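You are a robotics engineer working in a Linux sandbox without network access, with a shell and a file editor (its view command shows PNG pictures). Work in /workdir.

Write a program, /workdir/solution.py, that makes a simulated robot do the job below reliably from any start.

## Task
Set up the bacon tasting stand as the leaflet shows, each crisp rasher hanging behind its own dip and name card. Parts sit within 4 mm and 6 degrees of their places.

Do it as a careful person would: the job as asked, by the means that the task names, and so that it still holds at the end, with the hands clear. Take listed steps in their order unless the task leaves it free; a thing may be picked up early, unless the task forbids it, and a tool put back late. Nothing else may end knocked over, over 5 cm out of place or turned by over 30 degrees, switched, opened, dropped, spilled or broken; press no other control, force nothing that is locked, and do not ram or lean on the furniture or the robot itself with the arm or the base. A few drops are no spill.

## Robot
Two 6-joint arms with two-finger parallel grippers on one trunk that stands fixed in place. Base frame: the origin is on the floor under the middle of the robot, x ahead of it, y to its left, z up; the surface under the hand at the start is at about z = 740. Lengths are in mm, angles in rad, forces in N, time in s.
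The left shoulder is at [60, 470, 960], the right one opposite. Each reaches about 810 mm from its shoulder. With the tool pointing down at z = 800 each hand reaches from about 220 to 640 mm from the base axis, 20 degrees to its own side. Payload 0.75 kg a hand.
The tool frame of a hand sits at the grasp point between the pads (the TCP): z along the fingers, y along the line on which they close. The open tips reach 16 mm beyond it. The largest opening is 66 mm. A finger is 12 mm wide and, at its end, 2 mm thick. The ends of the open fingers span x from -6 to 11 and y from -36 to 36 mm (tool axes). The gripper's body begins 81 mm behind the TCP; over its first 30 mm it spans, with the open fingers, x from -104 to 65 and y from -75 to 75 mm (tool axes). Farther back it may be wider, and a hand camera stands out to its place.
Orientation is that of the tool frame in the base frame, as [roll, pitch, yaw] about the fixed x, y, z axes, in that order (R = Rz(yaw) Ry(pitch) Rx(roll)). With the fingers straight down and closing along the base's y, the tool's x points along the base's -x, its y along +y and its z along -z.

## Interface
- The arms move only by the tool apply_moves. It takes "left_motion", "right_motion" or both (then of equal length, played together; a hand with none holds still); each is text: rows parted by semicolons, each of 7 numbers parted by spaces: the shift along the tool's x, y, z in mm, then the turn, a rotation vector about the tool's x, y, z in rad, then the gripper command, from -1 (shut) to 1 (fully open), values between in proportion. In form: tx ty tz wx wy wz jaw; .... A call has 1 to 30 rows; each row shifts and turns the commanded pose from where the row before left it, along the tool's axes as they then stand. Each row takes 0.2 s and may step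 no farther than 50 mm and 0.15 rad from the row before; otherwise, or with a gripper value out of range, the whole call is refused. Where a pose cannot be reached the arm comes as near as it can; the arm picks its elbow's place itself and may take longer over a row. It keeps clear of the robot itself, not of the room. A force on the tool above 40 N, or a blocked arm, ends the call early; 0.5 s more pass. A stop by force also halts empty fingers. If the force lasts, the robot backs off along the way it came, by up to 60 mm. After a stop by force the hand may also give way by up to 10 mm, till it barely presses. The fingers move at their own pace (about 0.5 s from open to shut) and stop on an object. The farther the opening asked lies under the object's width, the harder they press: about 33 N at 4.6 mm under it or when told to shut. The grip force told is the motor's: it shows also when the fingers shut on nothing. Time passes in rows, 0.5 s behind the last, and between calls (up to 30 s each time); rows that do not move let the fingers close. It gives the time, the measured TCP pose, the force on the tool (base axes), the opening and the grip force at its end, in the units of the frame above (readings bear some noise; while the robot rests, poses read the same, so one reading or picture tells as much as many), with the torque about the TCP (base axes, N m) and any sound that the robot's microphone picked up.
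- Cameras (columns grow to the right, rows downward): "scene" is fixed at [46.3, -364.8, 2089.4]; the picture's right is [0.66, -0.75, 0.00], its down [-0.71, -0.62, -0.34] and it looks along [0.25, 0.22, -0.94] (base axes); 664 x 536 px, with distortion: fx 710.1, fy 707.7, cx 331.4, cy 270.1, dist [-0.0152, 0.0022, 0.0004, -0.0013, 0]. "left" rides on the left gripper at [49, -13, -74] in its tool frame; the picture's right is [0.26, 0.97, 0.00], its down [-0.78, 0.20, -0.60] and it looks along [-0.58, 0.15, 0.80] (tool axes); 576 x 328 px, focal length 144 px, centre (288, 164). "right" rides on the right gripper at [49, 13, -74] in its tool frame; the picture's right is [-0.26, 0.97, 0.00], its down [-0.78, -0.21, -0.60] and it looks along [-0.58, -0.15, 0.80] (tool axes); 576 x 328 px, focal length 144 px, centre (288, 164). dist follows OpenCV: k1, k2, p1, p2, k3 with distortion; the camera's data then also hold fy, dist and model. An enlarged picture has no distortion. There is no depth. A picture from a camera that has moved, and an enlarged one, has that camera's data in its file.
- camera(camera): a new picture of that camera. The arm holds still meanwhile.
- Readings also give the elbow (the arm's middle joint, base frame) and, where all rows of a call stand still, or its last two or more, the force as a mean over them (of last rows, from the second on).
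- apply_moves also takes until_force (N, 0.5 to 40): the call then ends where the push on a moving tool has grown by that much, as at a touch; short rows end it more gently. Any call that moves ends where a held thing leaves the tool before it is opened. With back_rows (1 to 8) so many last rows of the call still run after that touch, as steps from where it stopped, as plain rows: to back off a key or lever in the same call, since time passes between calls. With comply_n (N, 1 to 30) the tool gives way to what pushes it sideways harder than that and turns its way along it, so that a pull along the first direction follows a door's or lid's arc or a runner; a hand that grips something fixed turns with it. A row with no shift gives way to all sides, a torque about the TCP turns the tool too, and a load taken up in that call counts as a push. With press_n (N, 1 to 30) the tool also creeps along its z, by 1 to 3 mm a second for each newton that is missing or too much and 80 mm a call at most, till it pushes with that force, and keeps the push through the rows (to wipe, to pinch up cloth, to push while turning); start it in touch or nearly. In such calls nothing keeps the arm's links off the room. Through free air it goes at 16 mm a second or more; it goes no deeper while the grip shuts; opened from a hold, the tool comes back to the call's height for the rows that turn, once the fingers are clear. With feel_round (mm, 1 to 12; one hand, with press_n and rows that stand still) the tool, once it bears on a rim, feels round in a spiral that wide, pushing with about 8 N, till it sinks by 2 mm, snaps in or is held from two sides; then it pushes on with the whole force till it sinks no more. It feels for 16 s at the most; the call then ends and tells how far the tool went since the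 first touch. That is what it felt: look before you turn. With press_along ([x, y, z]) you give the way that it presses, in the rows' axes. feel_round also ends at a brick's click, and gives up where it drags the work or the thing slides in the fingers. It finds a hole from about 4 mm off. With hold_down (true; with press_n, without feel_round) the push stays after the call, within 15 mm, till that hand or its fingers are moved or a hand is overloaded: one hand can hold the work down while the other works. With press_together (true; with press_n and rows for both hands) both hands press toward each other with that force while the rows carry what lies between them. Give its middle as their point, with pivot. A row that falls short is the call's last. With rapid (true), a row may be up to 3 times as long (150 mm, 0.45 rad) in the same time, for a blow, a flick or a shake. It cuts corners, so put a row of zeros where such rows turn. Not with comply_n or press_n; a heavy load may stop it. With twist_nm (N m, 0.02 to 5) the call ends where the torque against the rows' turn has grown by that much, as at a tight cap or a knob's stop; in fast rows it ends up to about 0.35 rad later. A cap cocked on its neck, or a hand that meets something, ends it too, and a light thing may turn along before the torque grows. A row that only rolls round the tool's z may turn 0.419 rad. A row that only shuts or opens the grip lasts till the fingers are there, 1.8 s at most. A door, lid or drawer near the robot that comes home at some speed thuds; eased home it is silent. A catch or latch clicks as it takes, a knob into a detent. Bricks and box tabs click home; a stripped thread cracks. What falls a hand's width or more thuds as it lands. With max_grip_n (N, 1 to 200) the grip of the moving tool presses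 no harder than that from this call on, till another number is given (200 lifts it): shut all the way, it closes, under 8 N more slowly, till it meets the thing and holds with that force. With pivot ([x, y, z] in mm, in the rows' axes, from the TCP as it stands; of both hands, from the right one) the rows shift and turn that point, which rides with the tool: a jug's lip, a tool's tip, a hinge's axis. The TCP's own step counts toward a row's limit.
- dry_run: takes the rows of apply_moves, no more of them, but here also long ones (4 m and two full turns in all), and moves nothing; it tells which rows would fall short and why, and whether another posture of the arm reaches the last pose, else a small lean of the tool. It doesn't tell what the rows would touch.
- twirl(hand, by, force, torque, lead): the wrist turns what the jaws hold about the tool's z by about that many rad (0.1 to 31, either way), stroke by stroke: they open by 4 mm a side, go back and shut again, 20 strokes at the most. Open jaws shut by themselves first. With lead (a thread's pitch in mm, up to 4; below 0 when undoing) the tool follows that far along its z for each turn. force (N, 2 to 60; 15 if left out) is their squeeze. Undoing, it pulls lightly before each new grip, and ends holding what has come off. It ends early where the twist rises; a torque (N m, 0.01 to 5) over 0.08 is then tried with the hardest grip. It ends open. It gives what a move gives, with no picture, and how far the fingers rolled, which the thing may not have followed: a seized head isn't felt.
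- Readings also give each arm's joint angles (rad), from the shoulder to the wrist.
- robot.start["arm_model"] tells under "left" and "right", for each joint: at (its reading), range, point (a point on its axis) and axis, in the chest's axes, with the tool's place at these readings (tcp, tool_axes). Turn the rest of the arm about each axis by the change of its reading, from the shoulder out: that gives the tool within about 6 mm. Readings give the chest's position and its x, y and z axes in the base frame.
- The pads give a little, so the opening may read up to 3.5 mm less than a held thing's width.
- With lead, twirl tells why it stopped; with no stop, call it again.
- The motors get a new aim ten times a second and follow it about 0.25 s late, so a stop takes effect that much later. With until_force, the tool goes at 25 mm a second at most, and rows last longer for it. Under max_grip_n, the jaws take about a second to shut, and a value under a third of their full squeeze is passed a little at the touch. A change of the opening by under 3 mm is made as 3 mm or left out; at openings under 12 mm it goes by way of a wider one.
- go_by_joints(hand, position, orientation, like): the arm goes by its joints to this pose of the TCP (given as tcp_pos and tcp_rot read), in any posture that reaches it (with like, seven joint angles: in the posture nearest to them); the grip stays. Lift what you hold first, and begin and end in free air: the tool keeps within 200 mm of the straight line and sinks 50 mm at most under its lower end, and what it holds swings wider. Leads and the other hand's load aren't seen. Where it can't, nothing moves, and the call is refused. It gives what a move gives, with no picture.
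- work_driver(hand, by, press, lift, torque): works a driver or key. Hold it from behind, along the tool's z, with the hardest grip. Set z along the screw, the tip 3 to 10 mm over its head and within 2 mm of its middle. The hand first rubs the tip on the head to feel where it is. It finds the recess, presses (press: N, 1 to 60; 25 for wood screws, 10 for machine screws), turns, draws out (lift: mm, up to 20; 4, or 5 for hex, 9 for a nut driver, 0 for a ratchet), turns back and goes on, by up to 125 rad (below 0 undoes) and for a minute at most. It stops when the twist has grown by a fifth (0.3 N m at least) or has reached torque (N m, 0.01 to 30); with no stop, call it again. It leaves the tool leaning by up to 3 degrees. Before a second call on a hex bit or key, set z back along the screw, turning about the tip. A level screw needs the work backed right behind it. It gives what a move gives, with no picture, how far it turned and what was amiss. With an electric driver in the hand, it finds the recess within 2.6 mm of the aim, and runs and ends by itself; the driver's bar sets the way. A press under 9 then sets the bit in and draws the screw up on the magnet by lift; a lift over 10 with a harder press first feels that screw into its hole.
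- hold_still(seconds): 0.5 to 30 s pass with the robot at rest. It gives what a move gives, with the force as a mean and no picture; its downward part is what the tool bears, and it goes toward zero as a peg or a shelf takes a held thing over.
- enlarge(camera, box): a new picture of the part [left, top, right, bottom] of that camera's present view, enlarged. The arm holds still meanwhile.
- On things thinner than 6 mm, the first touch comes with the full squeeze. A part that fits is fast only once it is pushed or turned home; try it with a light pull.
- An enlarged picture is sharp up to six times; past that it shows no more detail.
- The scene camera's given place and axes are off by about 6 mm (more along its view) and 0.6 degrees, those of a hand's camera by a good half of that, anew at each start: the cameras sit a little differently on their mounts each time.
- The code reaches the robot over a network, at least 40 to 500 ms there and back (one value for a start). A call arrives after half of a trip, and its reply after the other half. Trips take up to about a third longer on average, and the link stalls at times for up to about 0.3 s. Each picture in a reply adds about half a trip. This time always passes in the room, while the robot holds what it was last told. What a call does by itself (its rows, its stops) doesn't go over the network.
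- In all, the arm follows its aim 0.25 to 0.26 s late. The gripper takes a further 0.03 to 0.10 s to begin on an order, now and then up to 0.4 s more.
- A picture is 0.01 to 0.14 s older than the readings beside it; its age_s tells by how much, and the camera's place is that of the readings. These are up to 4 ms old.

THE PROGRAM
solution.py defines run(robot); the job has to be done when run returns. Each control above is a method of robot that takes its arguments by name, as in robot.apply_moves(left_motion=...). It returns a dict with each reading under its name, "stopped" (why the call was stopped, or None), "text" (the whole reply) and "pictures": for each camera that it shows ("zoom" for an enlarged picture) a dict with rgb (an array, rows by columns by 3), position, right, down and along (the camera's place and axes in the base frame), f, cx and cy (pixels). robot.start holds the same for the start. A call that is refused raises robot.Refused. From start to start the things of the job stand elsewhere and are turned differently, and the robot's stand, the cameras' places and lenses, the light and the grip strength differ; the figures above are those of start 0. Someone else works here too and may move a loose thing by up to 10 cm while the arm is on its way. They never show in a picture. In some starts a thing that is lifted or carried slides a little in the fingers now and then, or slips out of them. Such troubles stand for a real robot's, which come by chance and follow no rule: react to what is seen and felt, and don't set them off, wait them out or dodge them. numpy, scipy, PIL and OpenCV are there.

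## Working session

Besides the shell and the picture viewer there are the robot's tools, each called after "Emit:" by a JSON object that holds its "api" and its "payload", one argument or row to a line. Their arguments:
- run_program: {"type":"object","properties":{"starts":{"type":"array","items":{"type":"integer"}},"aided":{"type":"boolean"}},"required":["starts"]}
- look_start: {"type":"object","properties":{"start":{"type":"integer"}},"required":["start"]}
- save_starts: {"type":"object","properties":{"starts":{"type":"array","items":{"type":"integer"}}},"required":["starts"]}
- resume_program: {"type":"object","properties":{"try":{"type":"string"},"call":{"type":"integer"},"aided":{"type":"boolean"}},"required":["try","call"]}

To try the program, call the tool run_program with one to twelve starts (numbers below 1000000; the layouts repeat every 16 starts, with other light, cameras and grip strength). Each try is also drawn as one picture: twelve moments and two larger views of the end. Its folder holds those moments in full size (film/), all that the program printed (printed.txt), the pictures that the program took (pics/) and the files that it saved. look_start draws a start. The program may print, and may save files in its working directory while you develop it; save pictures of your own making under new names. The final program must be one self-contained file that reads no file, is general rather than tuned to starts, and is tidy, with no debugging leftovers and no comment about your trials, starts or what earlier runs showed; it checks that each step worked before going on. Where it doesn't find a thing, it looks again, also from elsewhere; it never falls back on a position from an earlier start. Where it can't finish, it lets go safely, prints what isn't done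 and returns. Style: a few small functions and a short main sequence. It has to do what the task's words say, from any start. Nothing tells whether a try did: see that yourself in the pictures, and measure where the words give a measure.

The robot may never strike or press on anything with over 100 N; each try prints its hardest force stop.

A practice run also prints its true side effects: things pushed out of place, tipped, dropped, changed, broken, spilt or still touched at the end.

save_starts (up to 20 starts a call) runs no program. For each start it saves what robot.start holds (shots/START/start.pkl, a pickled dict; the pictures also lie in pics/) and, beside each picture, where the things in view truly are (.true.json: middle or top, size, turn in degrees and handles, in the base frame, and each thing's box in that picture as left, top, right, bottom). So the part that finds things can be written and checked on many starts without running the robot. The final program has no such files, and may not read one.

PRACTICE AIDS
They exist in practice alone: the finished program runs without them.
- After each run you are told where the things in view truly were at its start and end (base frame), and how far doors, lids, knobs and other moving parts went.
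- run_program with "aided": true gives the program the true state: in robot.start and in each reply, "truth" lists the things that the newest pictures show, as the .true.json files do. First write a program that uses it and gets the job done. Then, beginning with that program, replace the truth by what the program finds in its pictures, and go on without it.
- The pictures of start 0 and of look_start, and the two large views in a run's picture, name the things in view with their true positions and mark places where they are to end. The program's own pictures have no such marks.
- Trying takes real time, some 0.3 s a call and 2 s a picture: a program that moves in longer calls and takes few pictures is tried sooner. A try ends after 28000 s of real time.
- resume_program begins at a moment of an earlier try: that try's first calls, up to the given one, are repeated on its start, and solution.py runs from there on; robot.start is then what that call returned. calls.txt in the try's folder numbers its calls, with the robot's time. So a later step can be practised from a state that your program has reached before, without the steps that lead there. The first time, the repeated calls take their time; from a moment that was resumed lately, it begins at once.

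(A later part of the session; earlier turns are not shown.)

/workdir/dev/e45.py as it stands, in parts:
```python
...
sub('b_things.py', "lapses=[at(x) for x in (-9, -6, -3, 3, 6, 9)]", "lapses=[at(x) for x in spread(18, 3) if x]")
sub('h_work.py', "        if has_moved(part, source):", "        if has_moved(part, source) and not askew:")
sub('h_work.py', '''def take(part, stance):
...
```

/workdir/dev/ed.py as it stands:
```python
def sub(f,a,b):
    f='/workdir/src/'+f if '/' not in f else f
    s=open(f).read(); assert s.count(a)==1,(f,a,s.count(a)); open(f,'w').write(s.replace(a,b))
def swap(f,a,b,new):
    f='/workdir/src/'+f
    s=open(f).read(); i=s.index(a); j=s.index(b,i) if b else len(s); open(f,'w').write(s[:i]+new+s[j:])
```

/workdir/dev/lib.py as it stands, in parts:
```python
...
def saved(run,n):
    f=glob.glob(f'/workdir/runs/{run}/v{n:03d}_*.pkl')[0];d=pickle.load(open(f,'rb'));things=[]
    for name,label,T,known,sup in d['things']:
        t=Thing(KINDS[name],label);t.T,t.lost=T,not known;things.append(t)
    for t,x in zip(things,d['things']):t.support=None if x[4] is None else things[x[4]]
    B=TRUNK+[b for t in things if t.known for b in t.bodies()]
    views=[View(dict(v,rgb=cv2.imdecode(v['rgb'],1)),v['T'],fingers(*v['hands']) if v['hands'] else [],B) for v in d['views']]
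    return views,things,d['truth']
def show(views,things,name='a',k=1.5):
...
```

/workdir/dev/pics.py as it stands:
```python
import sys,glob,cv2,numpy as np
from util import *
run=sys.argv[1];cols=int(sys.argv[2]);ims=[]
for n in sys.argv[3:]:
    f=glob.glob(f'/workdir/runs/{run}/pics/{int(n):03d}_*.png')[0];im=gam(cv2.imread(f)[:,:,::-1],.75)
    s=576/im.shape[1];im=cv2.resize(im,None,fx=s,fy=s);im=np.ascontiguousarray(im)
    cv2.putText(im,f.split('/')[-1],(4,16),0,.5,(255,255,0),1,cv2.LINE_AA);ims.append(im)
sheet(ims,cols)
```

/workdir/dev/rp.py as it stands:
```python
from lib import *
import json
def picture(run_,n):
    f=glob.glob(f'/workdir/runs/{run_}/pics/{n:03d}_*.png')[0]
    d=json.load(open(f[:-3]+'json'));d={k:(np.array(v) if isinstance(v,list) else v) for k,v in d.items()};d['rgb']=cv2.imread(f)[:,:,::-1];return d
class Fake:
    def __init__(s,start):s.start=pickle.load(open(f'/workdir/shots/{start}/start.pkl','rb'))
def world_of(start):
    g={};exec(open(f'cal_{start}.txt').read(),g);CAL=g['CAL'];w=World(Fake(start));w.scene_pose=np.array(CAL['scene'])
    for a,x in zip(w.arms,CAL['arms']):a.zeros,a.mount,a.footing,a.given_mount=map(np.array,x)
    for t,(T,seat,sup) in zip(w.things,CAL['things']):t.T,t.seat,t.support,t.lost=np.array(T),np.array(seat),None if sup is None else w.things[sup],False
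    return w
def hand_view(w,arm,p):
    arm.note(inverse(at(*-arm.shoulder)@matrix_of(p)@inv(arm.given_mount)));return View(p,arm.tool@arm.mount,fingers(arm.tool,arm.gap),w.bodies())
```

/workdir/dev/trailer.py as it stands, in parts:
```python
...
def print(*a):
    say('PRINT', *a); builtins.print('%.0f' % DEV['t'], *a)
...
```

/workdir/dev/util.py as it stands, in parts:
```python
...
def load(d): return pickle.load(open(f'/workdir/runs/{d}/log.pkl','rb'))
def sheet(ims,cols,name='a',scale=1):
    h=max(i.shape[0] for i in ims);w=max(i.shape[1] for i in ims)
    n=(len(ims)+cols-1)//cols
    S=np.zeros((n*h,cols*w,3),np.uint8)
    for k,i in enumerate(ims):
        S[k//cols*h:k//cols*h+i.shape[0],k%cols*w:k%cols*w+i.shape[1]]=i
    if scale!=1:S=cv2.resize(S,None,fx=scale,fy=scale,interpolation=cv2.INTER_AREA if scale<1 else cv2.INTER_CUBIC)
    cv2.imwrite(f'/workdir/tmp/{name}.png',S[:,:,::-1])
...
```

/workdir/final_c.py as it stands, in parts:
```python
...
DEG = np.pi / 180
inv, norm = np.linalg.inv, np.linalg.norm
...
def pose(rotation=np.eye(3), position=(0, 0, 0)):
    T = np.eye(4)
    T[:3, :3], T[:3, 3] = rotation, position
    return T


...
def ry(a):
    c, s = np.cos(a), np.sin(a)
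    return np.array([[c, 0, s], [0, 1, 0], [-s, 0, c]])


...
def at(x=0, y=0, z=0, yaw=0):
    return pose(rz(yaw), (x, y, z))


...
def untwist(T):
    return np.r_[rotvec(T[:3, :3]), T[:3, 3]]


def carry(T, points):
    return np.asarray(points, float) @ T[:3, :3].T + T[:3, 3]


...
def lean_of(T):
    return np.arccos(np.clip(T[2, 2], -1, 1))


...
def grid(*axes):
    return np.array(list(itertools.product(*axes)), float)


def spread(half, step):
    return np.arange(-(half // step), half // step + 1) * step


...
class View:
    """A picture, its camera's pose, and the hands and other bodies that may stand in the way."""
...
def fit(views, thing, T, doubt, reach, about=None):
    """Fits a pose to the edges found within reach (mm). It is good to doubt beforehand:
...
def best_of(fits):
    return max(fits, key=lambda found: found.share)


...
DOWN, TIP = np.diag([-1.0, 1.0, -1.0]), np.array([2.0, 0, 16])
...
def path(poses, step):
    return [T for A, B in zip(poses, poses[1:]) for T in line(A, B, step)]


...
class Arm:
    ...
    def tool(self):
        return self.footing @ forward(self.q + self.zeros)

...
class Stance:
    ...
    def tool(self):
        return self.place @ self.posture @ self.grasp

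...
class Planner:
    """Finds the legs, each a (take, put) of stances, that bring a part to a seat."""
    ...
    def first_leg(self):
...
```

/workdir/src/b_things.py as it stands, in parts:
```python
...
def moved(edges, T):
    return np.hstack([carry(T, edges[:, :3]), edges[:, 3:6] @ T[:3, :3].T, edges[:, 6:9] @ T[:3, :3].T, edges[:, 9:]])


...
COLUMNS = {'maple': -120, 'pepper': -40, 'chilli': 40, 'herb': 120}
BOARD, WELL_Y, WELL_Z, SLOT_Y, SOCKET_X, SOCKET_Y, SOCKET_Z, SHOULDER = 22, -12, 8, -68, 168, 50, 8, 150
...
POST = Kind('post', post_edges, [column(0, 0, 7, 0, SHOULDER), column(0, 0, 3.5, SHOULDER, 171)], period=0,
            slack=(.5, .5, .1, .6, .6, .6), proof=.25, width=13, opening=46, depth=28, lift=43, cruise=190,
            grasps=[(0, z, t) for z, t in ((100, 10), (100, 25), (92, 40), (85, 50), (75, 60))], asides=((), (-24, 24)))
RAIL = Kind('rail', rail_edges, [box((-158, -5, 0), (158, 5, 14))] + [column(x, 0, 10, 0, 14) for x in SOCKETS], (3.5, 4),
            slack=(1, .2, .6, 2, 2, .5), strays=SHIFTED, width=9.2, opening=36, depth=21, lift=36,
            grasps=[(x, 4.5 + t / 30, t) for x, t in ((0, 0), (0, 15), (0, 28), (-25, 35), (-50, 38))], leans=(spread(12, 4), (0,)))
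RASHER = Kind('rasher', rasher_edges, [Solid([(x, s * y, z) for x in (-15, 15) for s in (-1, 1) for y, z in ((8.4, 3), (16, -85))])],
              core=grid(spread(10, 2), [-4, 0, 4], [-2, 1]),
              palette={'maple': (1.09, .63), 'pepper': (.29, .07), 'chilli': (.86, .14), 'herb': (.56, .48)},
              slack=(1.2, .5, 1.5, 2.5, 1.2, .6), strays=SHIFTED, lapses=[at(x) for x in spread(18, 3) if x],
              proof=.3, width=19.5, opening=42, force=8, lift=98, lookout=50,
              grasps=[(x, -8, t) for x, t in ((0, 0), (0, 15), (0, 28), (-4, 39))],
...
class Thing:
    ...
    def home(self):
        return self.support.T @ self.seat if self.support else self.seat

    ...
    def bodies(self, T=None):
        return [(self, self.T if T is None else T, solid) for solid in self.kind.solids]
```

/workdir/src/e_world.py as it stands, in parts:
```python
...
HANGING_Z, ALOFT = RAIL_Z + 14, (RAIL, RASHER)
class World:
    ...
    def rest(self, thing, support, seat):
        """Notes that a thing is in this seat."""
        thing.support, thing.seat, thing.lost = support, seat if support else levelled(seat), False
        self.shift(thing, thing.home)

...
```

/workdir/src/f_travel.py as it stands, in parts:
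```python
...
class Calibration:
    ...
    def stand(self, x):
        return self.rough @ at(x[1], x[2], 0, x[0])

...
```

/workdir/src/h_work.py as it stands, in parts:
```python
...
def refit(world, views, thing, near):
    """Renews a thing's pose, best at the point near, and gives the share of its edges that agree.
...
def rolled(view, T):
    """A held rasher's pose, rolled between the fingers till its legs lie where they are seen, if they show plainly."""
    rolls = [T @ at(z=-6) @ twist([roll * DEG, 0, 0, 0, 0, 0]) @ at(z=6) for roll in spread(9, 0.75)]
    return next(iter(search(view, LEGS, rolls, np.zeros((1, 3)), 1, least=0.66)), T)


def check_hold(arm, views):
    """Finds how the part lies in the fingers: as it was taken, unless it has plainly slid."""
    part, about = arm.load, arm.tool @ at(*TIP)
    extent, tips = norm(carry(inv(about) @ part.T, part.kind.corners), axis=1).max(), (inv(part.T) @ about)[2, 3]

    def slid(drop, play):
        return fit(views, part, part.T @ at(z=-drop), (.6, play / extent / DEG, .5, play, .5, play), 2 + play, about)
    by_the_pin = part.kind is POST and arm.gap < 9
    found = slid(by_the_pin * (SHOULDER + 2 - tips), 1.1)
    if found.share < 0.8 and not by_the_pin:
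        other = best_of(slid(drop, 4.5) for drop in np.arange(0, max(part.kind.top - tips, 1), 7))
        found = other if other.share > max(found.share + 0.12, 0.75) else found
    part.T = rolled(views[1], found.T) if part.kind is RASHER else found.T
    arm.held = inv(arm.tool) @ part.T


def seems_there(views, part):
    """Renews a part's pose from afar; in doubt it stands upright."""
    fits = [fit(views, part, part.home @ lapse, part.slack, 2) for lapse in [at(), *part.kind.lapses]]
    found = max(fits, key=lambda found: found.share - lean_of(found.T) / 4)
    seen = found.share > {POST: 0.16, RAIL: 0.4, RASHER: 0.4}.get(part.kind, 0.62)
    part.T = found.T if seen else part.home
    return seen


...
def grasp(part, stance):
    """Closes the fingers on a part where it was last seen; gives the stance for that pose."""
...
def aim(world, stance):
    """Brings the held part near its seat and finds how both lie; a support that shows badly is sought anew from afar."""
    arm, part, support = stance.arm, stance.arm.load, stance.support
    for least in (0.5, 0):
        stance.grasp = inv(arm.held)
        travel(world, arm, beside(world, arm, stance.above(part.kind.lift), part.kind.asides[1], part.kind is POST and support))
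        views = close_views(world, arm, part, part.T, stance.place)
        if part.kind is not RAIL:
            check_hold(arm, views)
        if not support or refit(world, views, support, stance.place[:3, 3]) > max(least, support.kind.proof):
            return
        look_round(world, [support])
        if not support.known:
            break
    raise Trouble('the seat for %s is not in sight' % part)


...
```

View /workdir/tmp/a.png

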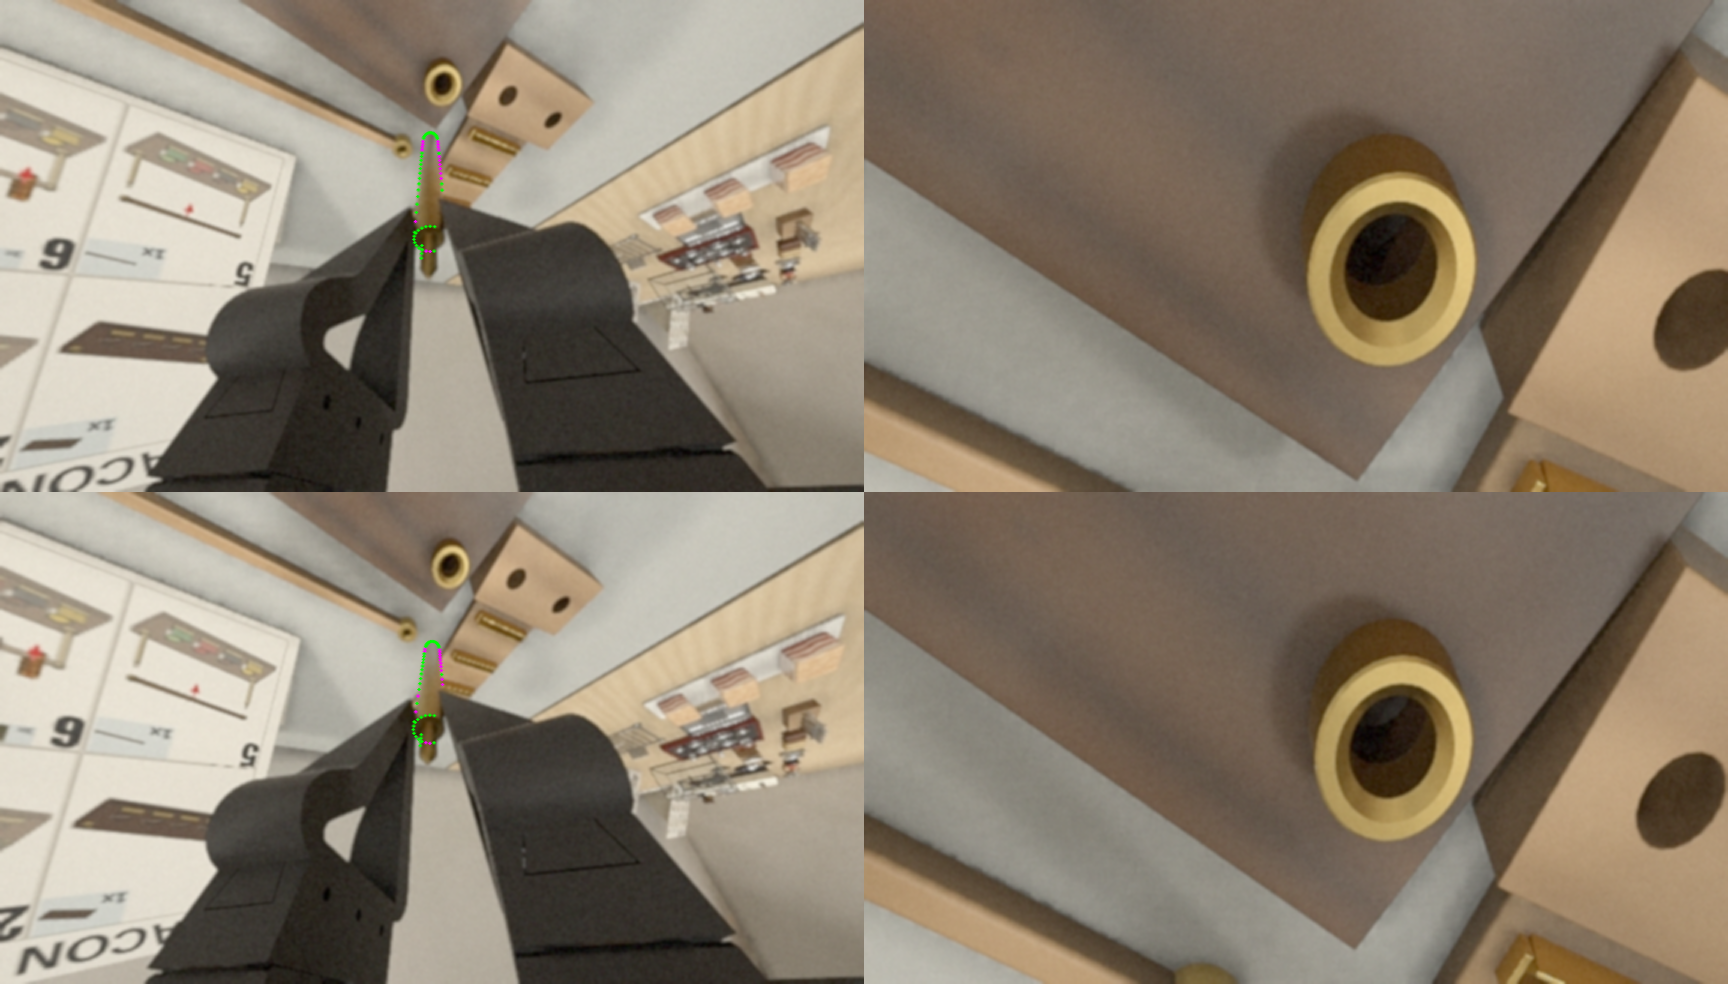

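```bash
cd /workdir/dev && cat > e46.py <<'EOF'
from ed import *
swap('h_work.py', 'def check_hold(', 'def seems_there(', '''def check_hold(arm, views):
    """Finds how the part lies in the fingers: as it was taken, unless it has plainly slid or swung. Gives how far its foot moved."""
    part, about, before = arm.load, arm.tool @ at(*TIP), arm.load.T
    extent, tips = norm(carry(inv(about) @ part.T, part.kind.corners), axis=1).max(), (inv(part.T) @ about)[2, 3]

    def slid(drop, swing, play):
        T = about @ pose(ry(swing * DEG)) @ inv(about) @ part.T @ at(z=-drop)
        return fit(views, part, T, (.6, play / extent / DEG, .5, play, .5, play), 2 + play, about)
    by_the_pin = part.kind is POST and arm.gap < 9
    found = slid(by_the_pin * (SHOULDER + 2 - tips), 0, 1.1)
    if found.share < 0.8 and not by_the_pin:
        swings, least = (spread(32, 8), 0.6) if part.kind is POST and found.share < 0.5 else ([0], 0.75)
        other = best_of(slid(*slip, 4.5) for slip in grid(np.arange(0, max(part.kind.top - tips, 1), 7), swings))
        found = other if other.share > max(found.share + 0.12, least) else found
    part.T = rolled(views[1], found.T) if part.kind is RASHER else found.T
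    arm.held = inv(arm.tool) @ part.T
    return norm((part.T - before)[:3, 3])


''')
sub('h_work.py', '''        if part.kind is not RAIL:
            check_hold(arm, views)
''', '''        if part.kind is not RAIL and check_hold(arm, views) > 12 and least:
            continue
''')
EOF
python e46.py
cat > t_ph.py <<'EOF'
from lib import *
import os
class A:pass
for f in sorted(glob.glob('/workdir/runs/*/v*_aim_*_post.pkl'))[-36:]:
    run=f.split('/')[-2];views,things,truth=saved(run,int(os.path.basename(f)[1:4]));d=pickle.load(open(f,'rb'))
    part=next(t for t in things if t.kind is POST and t.label in os.path.basename(f));tool,gap=d['views'][0]['hands'];about=tool@at(*TIP);tips=(inv(part.T)@about)[2,3];true=part.T;out=[]
    for up in (0,12,22,36):
        if tips-up<60:continue
        a=A();a.load,a.tool,a.gap=part,tool,gap;part.T=true@at(z=up)
        s=fit(views,part,part.T,(.6,.6,.5,1.1,.5,1.1),3.1,about).share
        check_hold(a,views);out.append('%d: %.2f -> %.1f'%(up,s,norm((part.T-true)[:3,3])))
    print(run,'tips %.0f'%tips,out,flush=True)
EOF
cat > t_rv.py <<'EOF'
from lib import *
import os
n=0
for f in sorted(glob.glob('/workdir/runs/*/v*_review.pkl'))[::-1]:
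    d=pickle.load(open(f,'rb'))
    if not all(x[4]==0 for x in d['things'][-4:]) or f.split('/')[-2]<'025':continue
    run=f.split('/')[-2];views,things,truth=saved(run,int(os.path.basename(f)[1:4]));st=things[0];row=[]
    for part in things[-4:]:
        goal=at(COLUMNS[part.label],SOCKET_Y,HANGING_Z);x0=(inv(st.T@goal)@part.T)[0,3];res=[]
        for dx in (0,12,-12):
            part.seat=goal@at(dx);seen=seems_there(views,part);res.append((inv(st.T@goal)@part.T)[0,3] if seen else 99)
        row.append('%s %.1f %s'%(part.label[:3],x0,'ok' if max(abs(np.array(res)-x0))<1.6 else np.round(res,1)))
    print(run,row,flush=True);n+=1
    if n>=24:break
EOF
(OMP_NUM_THREADS=1 timeout 100 python t_ph.py > ../tmp/ph.txt 2>&1 &); OMP_NUM_THREADS=1 timeout 100 python t_rv.py; cat ../tmp/ph.txt
```

```text
037_start120 ['map -0.9 ok', 'pep -0.5 ok', 'chi -1.9 ok', 'her -2.2 ok']
037_start120 ['map -0.9 ok', 'pep -2.4 ok', 'chi -1.9 ok', 'her -1.9 ok']
037_start119 ['map 0.4 ok', 'pep 1.2 ok', 'chi 1.0 ok', 'her -0.8 ok']
036_start103 ['map -0.9 ok', 'pep -0.9 ok', 'chi 2.1 ok', 'her -0.4 ok']
036_start103 ['map -1.0 ok', 'pep 2.5 ok', 'chi 2.0 ok', 'her 3.1 ok']
034_start39 ['map -0.9 ok', 'pep -1.2 ok', 'chi 1.9 ok', 'her 1.1 ok']
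034_start38 ['map 0.4 ok', 'pep 0.1 ok', 'chi 1.6 ok', 'her 1.7 ok']
034_start38 ['map 0.5 ok', 'pep 2.5 ok', 'chi 1.6 ok', 'her 1.6 ok']
034_start35 ['map -0.3 ok', 'pep 0.2 ok', 'chi 2.4 ok', 'her 2.1 ok']
034_start35 ['map -0.3 ok', 'pep 3.3 ok', 'chi 2.4 ok', 'her 2.1 ok']
034_start31 ['map -0.7 ok', 'pep 0.3 ok', 'chi 1.5 ok', 'her 1.2 ok']
034_start30 ['map 0.1 [  0.1   0.1 -29.4]', 'pep -0.2 ok', 'chi 0.9 ok', 'her 0.2 ok']
034_start30 ['map 0.1 ok', 'pep 2.2 ok', 'chi 0.8 ok', 'her 0.2 ok']
034_start24 ['map -1.2 ok', 'pep -1.2 ok', 'chi -1.5 ok', 'her 2.8 [99 99 99]']
034_start24 ['map -1.1 ok', 'pep -1.2 ok', 'chi -1.4 ok', 'her -0.3 [15.1 15.1 99. ]']
034_start24 ['map -1.0 ok', 'pep -1.2 ok', 'chi -0.3 ok', 'her -2.6 [-0.1 25.1 -0.1]']
033_start29 ['map 0.6 ok', 'pep 2.1 ok', 'chi 1.8 ok', 'her -0.5 ok']
033_start29 ['map 3.4 [1.2 1.2 1.2]', 'pep 2.1 ok', 'chi 1.8 ok', 'her 2.4 ok']
033_start28 ['map 0.7 ok', 'pep 1.1 ok', 'chi 1.9 ok', 'her -0.6 ok']
033_start27 ['map 0.4 ok', 'pep -1.6 ok', 'chi 1.6 ok', 'her 1.0 ok']
033_start25 ['map 1.7 ok', 'pep 0.5 ok', 'chi 1.8 ok', 'her 0.6 ok']
033_start25 ['map 1.6 ok', 'pep 2.7 ok', 'chi 1.8 ok', 'her 0.7 ok']
032_start23 ['map 0.9 ok', 'pep 0.4 ok', 'chi 1.3 ok', 'her 1.0 ok']
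032_start23 ['map 4.9 ok', 'pep 0.4 ok', 'chi 1.3 ok', 'her 1.0 ok']
033_start28 tips 100 ['0: 0.77 -> 0.2', '12: 0.62 -> 0.6', '22: 0.52 -> 0.4', '36: 0.44 -> 0.5']
033_start28 tips 100 ['0: 0.77 -> 0.3', '12: 0.60 -> 0.8', '22: 0.41 -> 1.3', '36: 0.43 -> 0.7']
033_start29 tips 102 ['0: 0.75 -> 0.2', '12: 0.60 -> 0.4', '22: 0.55 -> 0.3', '36: 0.53 -> 0.3']
033_start29 tips 93 ['0: 0.81 -> 0.1', '12: 0.64 -> 0.2', '22: 0.53 -> 0.3']
033_start29 tips 100 ['0: 0.71 -> 0.3', '12: 0.59 -> 0.7', '22: 0.48 -> 0.6', '36: 0.53 -> 36.2']
034_start24 tips 98 ['0: 0.78 -> 0.1', '12: 0.48 -> 0.4', '22: 0.44 -> 0.6', '36: 0.38 -> 0.6']
034_start24 tips 99 ['0: 0.66 -> 0.1', '12: 0.59 -> 12.4', '22: 0.41 -> 27.9', '36: 0.33 -> 0.3']
034_start30 tips 100 ['0: 0.81 -> 0.1', '12: 0.54 -> 0.3', '22: 0.54 -> 0.3', '36: 0.47 -> 0.3']
034_start30 tips 99 ['0: 0.72 -> 0.1', '12: 0.36 -> 0.2', '22: 0.44 -> 20.0', '36: 0.36 -> 0.2']
034_start30 tips 101 ['0: 0.76 -> 0.2', '12: 0.59 -> 0.4', '22: 0.58 -> 0.4', '36: 0.50 -> 0.4']
034_start31 tips 101 ['0: 0.73 -> 0.3', '12: 0.54 -> 10.9', '22: 0.39 -> 0.5', '36: 0.45 -> 0.5']
034_start31 tips 100 ['0: 0.78 -> 0.3', '12: 0.61 -> 3.5', '22: 0.55 -> 0.5', '36: 0.65 -> 0.5']
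```

```bash
cd /workdir/dev && cat > t_rv2.py <<'EOF'
from rp import *
import os
def prof(views,part,st,goal):
    part.seat=goal;fits=[fit(views,part,part.home@at(x),part.slack,2) for x in spread(18,3)]
    r=[(round((inv(st.T@goal)@f.T)[0,3],1),round(f.share,2)) for f in fits];b=max(r,key=lambda x:x[1]);o=max([x for x in r if abs(x[0]-b[0])>5],key=lambda x:x[1])
    return '%s %.1f:%.2f (%.1f:%.2f)'%(part.label[:3],*b,*o)
for start,pics in ((122,(739,740)),(133,(689,690)),(133,(706,707))):
    w=world_of(start)
    for p in w.parts:w.rest(p,w.stand,p.goal)
    views=[View(picture(f'044_start{start}',n),w.scene_pose,bodies=w.bodies()) for n in pics]
    w.rest(w.stand,None,fit(views,w.stand,w.stand.home,(.02,.02,.5,2,2,.2),4).T)
    print(start,[prof(views,p,w.stand,p.goal) for p in w.steps[4]],flush=True)
seen=set();ims=[]
for f in sorted(glob.glob('/workdir/runs/*/v*_review.pkl'))[::-1]:
    run=f.split('/')[-2]
    if run<'025' or (run in seen and '24' not in run):continue
    d=pickle.load(open(f,'rb'))
    if not all(x[4]==0 for x in d['things'][-4:]):continue
    seen.add(run);views,things,truth=saved(run,int(os.path.basename(f)[1:4]))
    print(run,[prof(views,p,things[0],at(COLUMNS[p.label],SOCKET_Y,HANGING_Z)) for p in things[-4:]],flush=True)
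    if 'start24' in run and len(ims)<4:ims+=show(views,things[-4:],None,1.2)
sheet(ims,2)
EOF
OMP_NUM_THREADS=1 timeout 200 python t_rv2.py
```

```text
122 ['map -2.3:0.62 (-9.6:0.40)', 'pep 10.7:0.65 (5.6:0.43)', 'chi 0.9:0.77 (-11.7:0.38)', 'her -2.3:0.71 (17.2:0.38)']
133 ['map 0.9:0.64 (8.7:0.54)', 'pep 2.5:0.83 (-15.6:0.48)', 'chi 0.5:0.76 (6.1:0.47)', 'her 10.6:0.65 (-3.6:0.36)']
133 ['map 0.8:0.62 (8.6:0.54)', 'pep 2.5:0.85 (-15.7:0.48)', 'chi 0.4:0.81 (6.2:0.47)', 'her 10.5:0.65 (-3.6:0.39)']
037_start120 ['map -0.7:0.65 (-9.4:0.52)', 'pep -0.4:0.72 (-5.9:0.36)', 'chi -1.8:0.69 (-7.9:0.37)', 'her -1.9:0.57 (13.8:0.45)']
037_start119 ['map -0.3:0.62 (7.5:0.47)', 'pep 0.6:0.72 (-5.4:0.46)', 'chi 0.5:0.69 (7.0:0.41)', 'her -1.4:0.56 (5.8:0.47)']
036_start103 ['map -1.3:0.63 (-14.7:0.50)', 'pep -1.2:0.76 (-15.4:0.39)', 'chi 1.8:0.73 (7.0:0.35)', 'her -0.8:0.67 (-14.8:0.42)']
034_start39 ['map -0.7:0.63 (7.4:0.46)', 'pep -1.2:0.71 (14.5:0.41)', 'chi 1.9:0.80 (8.5:0.49)', 'her 1.2:0.65 (-13.1:0.40)']
034_start38 ['map 0.5:0.60 (-7.6:0.48)', 'pep 0.1:0.79 (-12.0:0.42)', 'chi 1.6:0.72 (-13.6:0.41)', 'her 1.7:0.68 (-12.5:0.45)']
034_start35 ['map -0.2:0.57 (7.9:0.53)', 'pep 0.3:0.69 (5.9:0.44)', 'chi 2.5:0.73 (8.2:0.48)', 'her 2.2:0.68 (9.6:0.46)']
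034_start31 ['map -1.0:0.69 (6.9:0.47)', 'pep 0.0:0.73 (-5.3:0.44)', 'chi 1.2:0.73 (17.2:0.46)', 'her 0.9:0.63 (8.3:0.43)']
034_start30 ['map 0.1:0.55 (-14.0:0.44)', 'pep -0.1:0.66 (-14.2:0.46)', 'chi 0.9:0.61 (6.7:0.43)', 'her 0.3:0.65 (-13.7:0.37)']
034_start24 ['map -0.9:0.63 (-9.7:0.46)', 'pep -1.0:0.71 (4.3:0.43)', 'chi -1.2:0.48 (14.0:0.35)', 'her 0.6:0.40 (14.8:0.38)']
034_start24 ['map -0.9:0.63 (11.6:0.45)', 'pep -1.0:0.70 (12.6:0.38)', 'chi -0.1:0.48 (-6.7:0.34)', 'her 15.1:0.42 (3.3:0.40)']
034_start24 ['map -0.8:0.57 (11.6:0.45)', 'pep -0.9:0.71 (4.4:0.42)', 'chi -1.3:0.48 (-6.8:0.34)', 'her -0.1:0.47 (12.1:0.42)']
033_start29 ['map -14.4:0.59 (0.6:0.59)', 'pep 2.1:0.81 (7.7:0.41)', 'chi 1.8:0.78 (7.0:0.45)', 'her -0.6:0.63 (-14.9:0.39)']
033_start28 ['map 1.3:0.67 (9.0:0.47)', 'pep 1.7:0.81 (-3.9:0.41)', 'chi 2.4:0.74 (-12.6:0.37)', 'her -0.0:0.65 (-14.0:0.37)']
033_start27 ['map -0.6:0.63 (6.7:0.52)', 'pep -2.6:0.76 (-8.6:0.44)', 'chi 0.6:0.75 (7.2:0.45)', 'her 0.0:0.60 (17.2:0.44)']
033_start25 ['map 1.0:0.63 (-12.4:0.44)', 'pep -0.3:0.70 (-5.9:0.43)', 'chi 1.0:0.67 (6.6:0.40)', 'her -0.2:0.62 (7.3:0.42)']
032_start23 ['map 1.0:0.65 (8.7:0.54)', 'pep 0.5:0.73 (-5.6:0.45)', 'chi 1.4:0.71 (-12.1:0.42)', 'her 1.5:0.56 (-13.3:0.48)']
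032_start21 ['map -0.5:0.61 (-13.3:0.60)', 'pep -1.8:0.72 (-13.3:0.45)', 'chi -0.0:0.78 (5.7:0.38)', 'her -1.7:0.65 (-16.0:0.37)']
031_start26 ['map 1.7:0.62 (-11.1:0.41)', 'pep -0.8:0.72 (-14.7:0.45)', 'chi 0.9:0.70 (7.4:0.39)', 'her -2.5:0.70 (-14.6:0.42)']
031_start20 ['map -0.9:0.58 (-15.0:0.53)', 'pep 0.1:0.77 (5.5:0.43)', 'chi -1.0:0.69 (4.7:0.38)', 'her 0.9:0.62 (8.1:0.45)']
031_start19 ['map -0.9:0.73 (6.3:0.57)', 'pep -0.4:0.73 (-8.9:0.50)', 'chi -1.0:0.73 (4.5:0.51)', 'her -1.2:0.77 (-6.8:0.48)']
031_start17 ['map 0.6:0.58 (-13.9:0.51)', 'pep 0.4:0.77 (-15.8:0.36)', 'chi -0.0:0.73 (5.6:0.43)', 'her -1.3:0.69 (-15.4:0.38)']
030_start8 ['map -0.4:0.64 (-9.1:0.40)', 'pep 0.1:0.72 (13.3:0.34)', 'chi 0.6:0.62 (-4.7:0.35)', 'her -0.2:0.50 (14.8:0.44)']
030_start2 ['map 0.2:0.58 (-13.5:0.53)', 'pep 0.5:0.85 (15.1:0.41)', 'chi -0.3:0.69 (5.5:0.38)', 'her -0.7:0.63 (6.7:0.37)']
030_start0 ['map -1.2:0.63 (7.1:0.48)', 'pep -1.2:0.78 (-7.2:0.40)', 'chi 1.1:0.72 (6.7:0.40)', 'her 1.4:0.60 (8.6:0.42)']
025_start15 ['map 4.1:0.61 (12.2:0.42)', 'pep -0.9:0.75 (-14.6:0.49)', 'chi 0.0:0.82 (6.4:0.43)', 'her 1.3:0.71 (-12.8:0.49)']
025_start14 ['map -1.3:0.65 (-14.6:0.51)', 'pep 0.6:0.75 (-17.7:0.44)', 'chi 1.0:0.65 (6.7:0.47)', 'her -1.0:0.60 (6.5:0.37)']
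```

View /workdir/tmp/a.png

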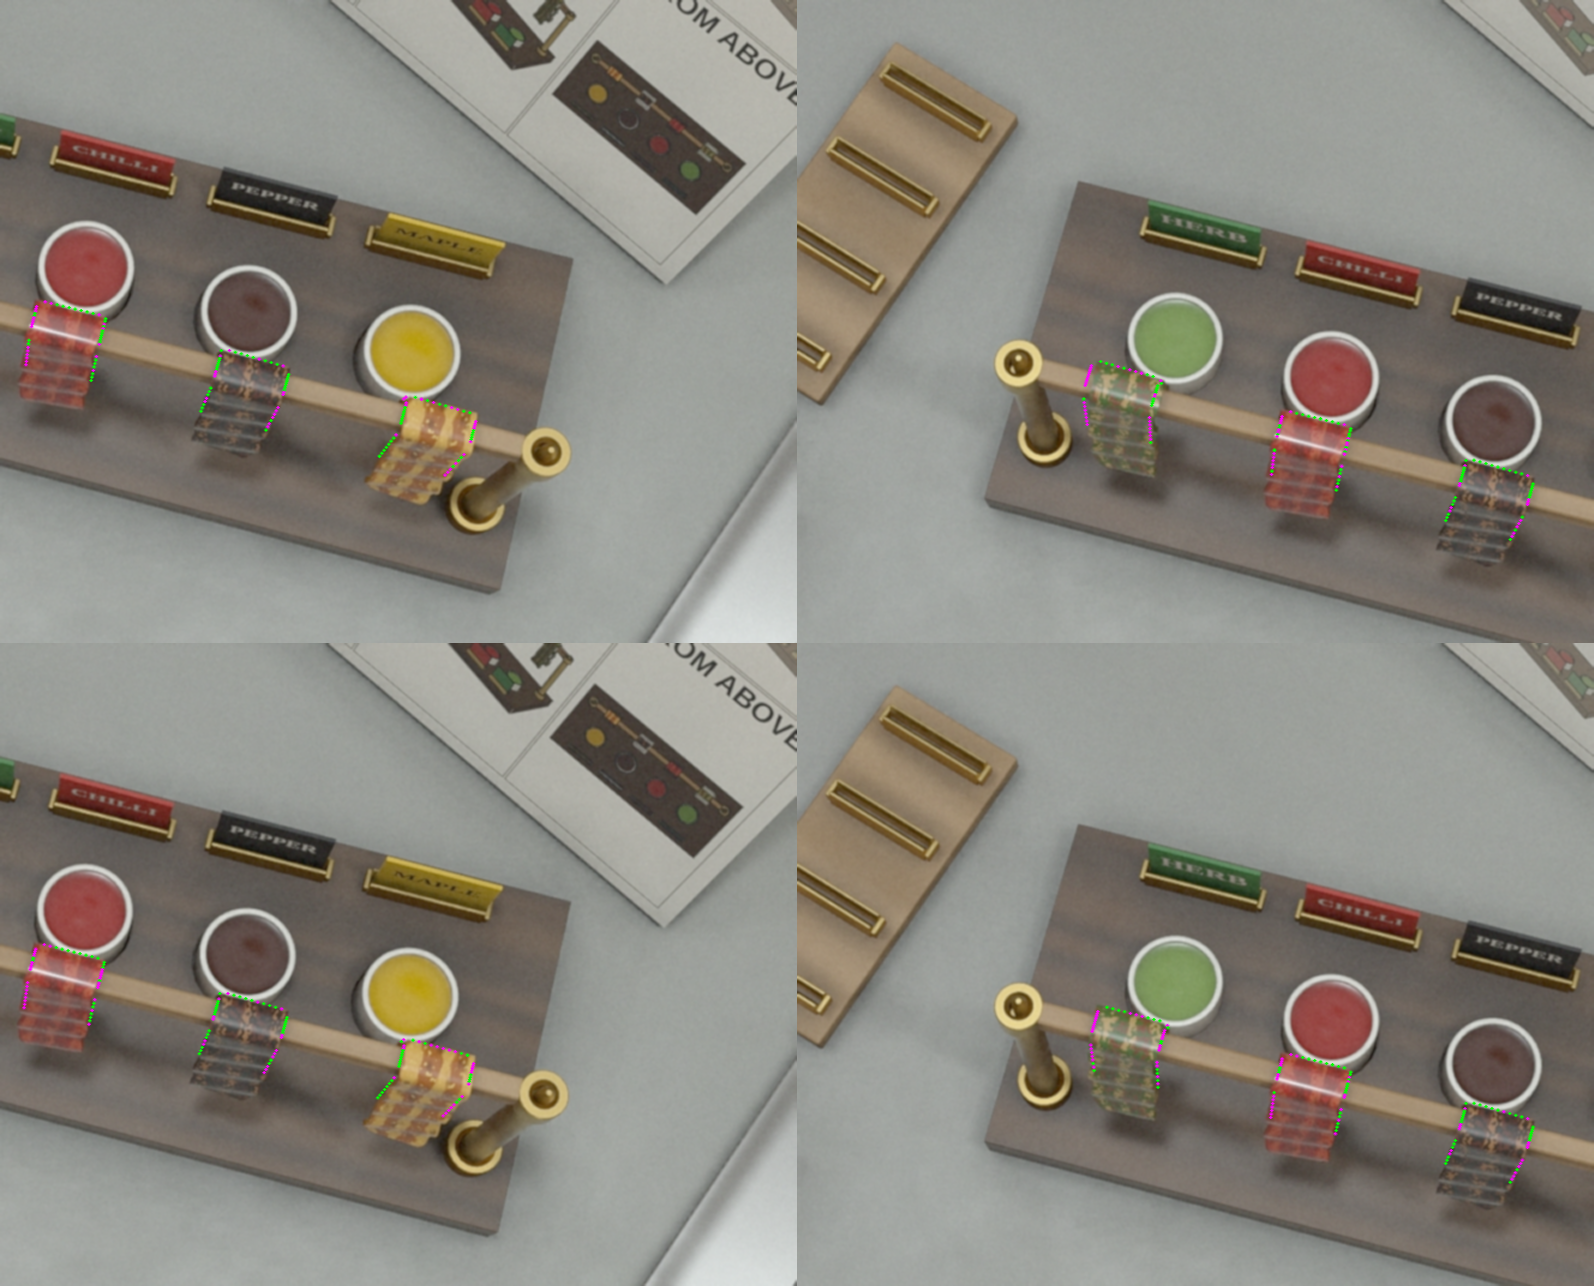

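```bash
cd /workdir/dev && cat > e47.py <<'EOF'
from ed import *
sub('h_work.py', '''    """Renews a part's pose from afar; in doubt it stands upright."""
    fits = [fit(views, part, part.home @ lapse, part.slack, 2) for lapse in [at(), *part.kind.lapses]]
    found = max(fits, key=lambda found: found.share - lean_of(found.T) / 4)
''', '''    """Renews a part's pose from afar; in doubt it stands upright and near its seat."""
    fits = [fit(views, part, part.home @ lapse, part.slack, 2) for lapse in [at(), *part.kind.lapses]]
    found = max(fits, key=lambda found: found.share - lean_of(found.T) / 4 - max(norm((found.T - part.home)[:2, 3]), 5) / 110)
''')
sub('h_work.py', '''        swings, least = (spread(32, 8), 0.6) if part.kind is POST and found.share < 0.5 else ([0], 0.75)
        other = best_of(slid(*slip, 4.5) for slip in grid(np.arange(0, max(part.kind.top - tips, 1), 7), swings))
        found = other if other.share > max(found.share + 0.12, least) else found
''', '''        drops, least = np.arange(0, max(part.kind.top - tips, 1), 7), 0.6 if part.kind is POST else 0.75
        other = best_of(slid(drop, 0, 4.5) for drop in drops)
        if part.kind is POST and max(found.share, other.share) < 0.5:
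            other = best_of(slid(drop, swing, 4.5) for drop, swing in grid(drops, spread(32, 8)))
        found = other if other.share > max(found.share + 0.12, least) else found
''')
EOF
python e47.py; python pics.py 044_start133 3 633 634 642 643 658 659 661 662 671 672 685 686
cat > t_rh.py <<'EOF'
from rp import *
ims=[]
for start,label,n0,n1 in ((122,'pepper',669,678),(122,'chilli',690,698),(133,'herb',661,671),(133,'chilli',633,642)):
    w=world_of(start);R=f'044_start{start}';arm=w.arms[1];part=next(p for p in w.steps[4] if p.label==label)
    for p in w.parts[:11]:w.rest(p,w.stand,p.goal)
    tk,pt=Planner(w,part).first_leg();arm.gap=66
    views=[hand_view(w,arm,picture(R,k)) for k in (n0,n0+1)];s0=refit(w,views,part.support,part.T[:3,3]);s1=refit(w,views,part,part.T[:3,3])
    print(start,label,'rack %.2f part %.2f'%(s0,s1),untwist(inv(part.home)@part.T)[3:].round(1),'tilt',np.arccos(-tk.grasp[2,2])/DEG);ims+=show(views[1:],[part,part.support],None)
    arm.gap=19;arm.load=part;part.support=None;arm.held=inv(tk.grasp)
    views=[hand_view(w,arm,picture(R,k)) for k in (n1,n1+1)];T0=part.T;about=arm.tool@at(*TIP);res=[]
    for sw,dx in grid(spread(40,8),spread(12,4)):
        f=fit(views,part,about@pose(ry(sw*DEG))@inv(about)@T0@at(dx),(.6,2.6,.5,3,.5,3),4,about);d=untwist(inv(T0)@f.T);res.append((round(f.share,2),(d[:3]/DEG).round(0),d[3:].round(1)))
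    res.sort(key=lambda r:-r[0]);print(res[:3])
    check_hold(arm,views);d=untwist(inv(T0)@part.T);print('  check_hold',(d[:3]/DEG).round(1),d[3:].round(1));ims+=show(views[1:],[part],None)
sheet(ims,2,'b')
EOF
python t_rh.py
```

```text
122 pepper rack 0.75 part 0.79 [-1.8  0.  -0.3] tilt 39.0
[(np.float64(0.68), array([  0., -48.,  -0.]), array([-2.7,  0.9,  0.4])), (np.float64(0.67), array([  1., -44.,  -0.]), array([-5.3,  1.4,  1.4])), (np.float64(0.67), array([-1.,  7., -1.]), array([-1.7, -0.3, -1.5]))]
  check_hold [-4.3  0.1  0.3] [-1.3  1.4  0. ]
122 chilli rack 0.80 part 0.80 [ 1.1 -1.   0.6] tilt 27.999999999999993
[(np.float64(0.74), array([-1., -2.,  0.]), array([-0.3, -1.3, -0.1])), (np.float64(0.73), array([-2., -2.,  0.]), array([-1. , -1.2,  0.4])), (np.float64(0.7), array([ 2., -2.,  0.]), array([-1.1, -0.8,  0.5]))]
  check_hold [ 0.8 -1.4  0.5] [-1.3 -1.4  0.5]
133 herb rack 0.88 part 0.63 [0.7 0.8 1.2] tilt 14.999999999999995
[(np.float64(0.79), array([  0., -33.,   1.]), array([ 2.8, -2. , -4.2])), (np.float64(0.78), array([ -0., -33.,   0.]), array([ 2.8, -2. , -4.2])), (np.float64(0.77), array([ -1., -15.,   1.]), array([-2.5, -1.1,  1.4]))]
  check_hold [ 0.3 -2.2 -0. ] [-1.7 -0.8  2.8]
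133 chilli rack 0.85 part 0.81 [-0.5  1.1  0.9] tilt 14.999999999999995
[(np.float64(0.66), array([-1.,  2., -0.]), array([-3.8,  0.1,  5. ])), (np.float64(0.66), array([0., 7., 0.]), array([-1.2, -0.4,  4.2])), (np.float64(0.65), array([ 0., 21.,  0.]), array([ 5.1, -0.9,  2.8]))]
  check_hold [-0.7 -0.6  0.6] [-1.5 -0.6  2.6]
```

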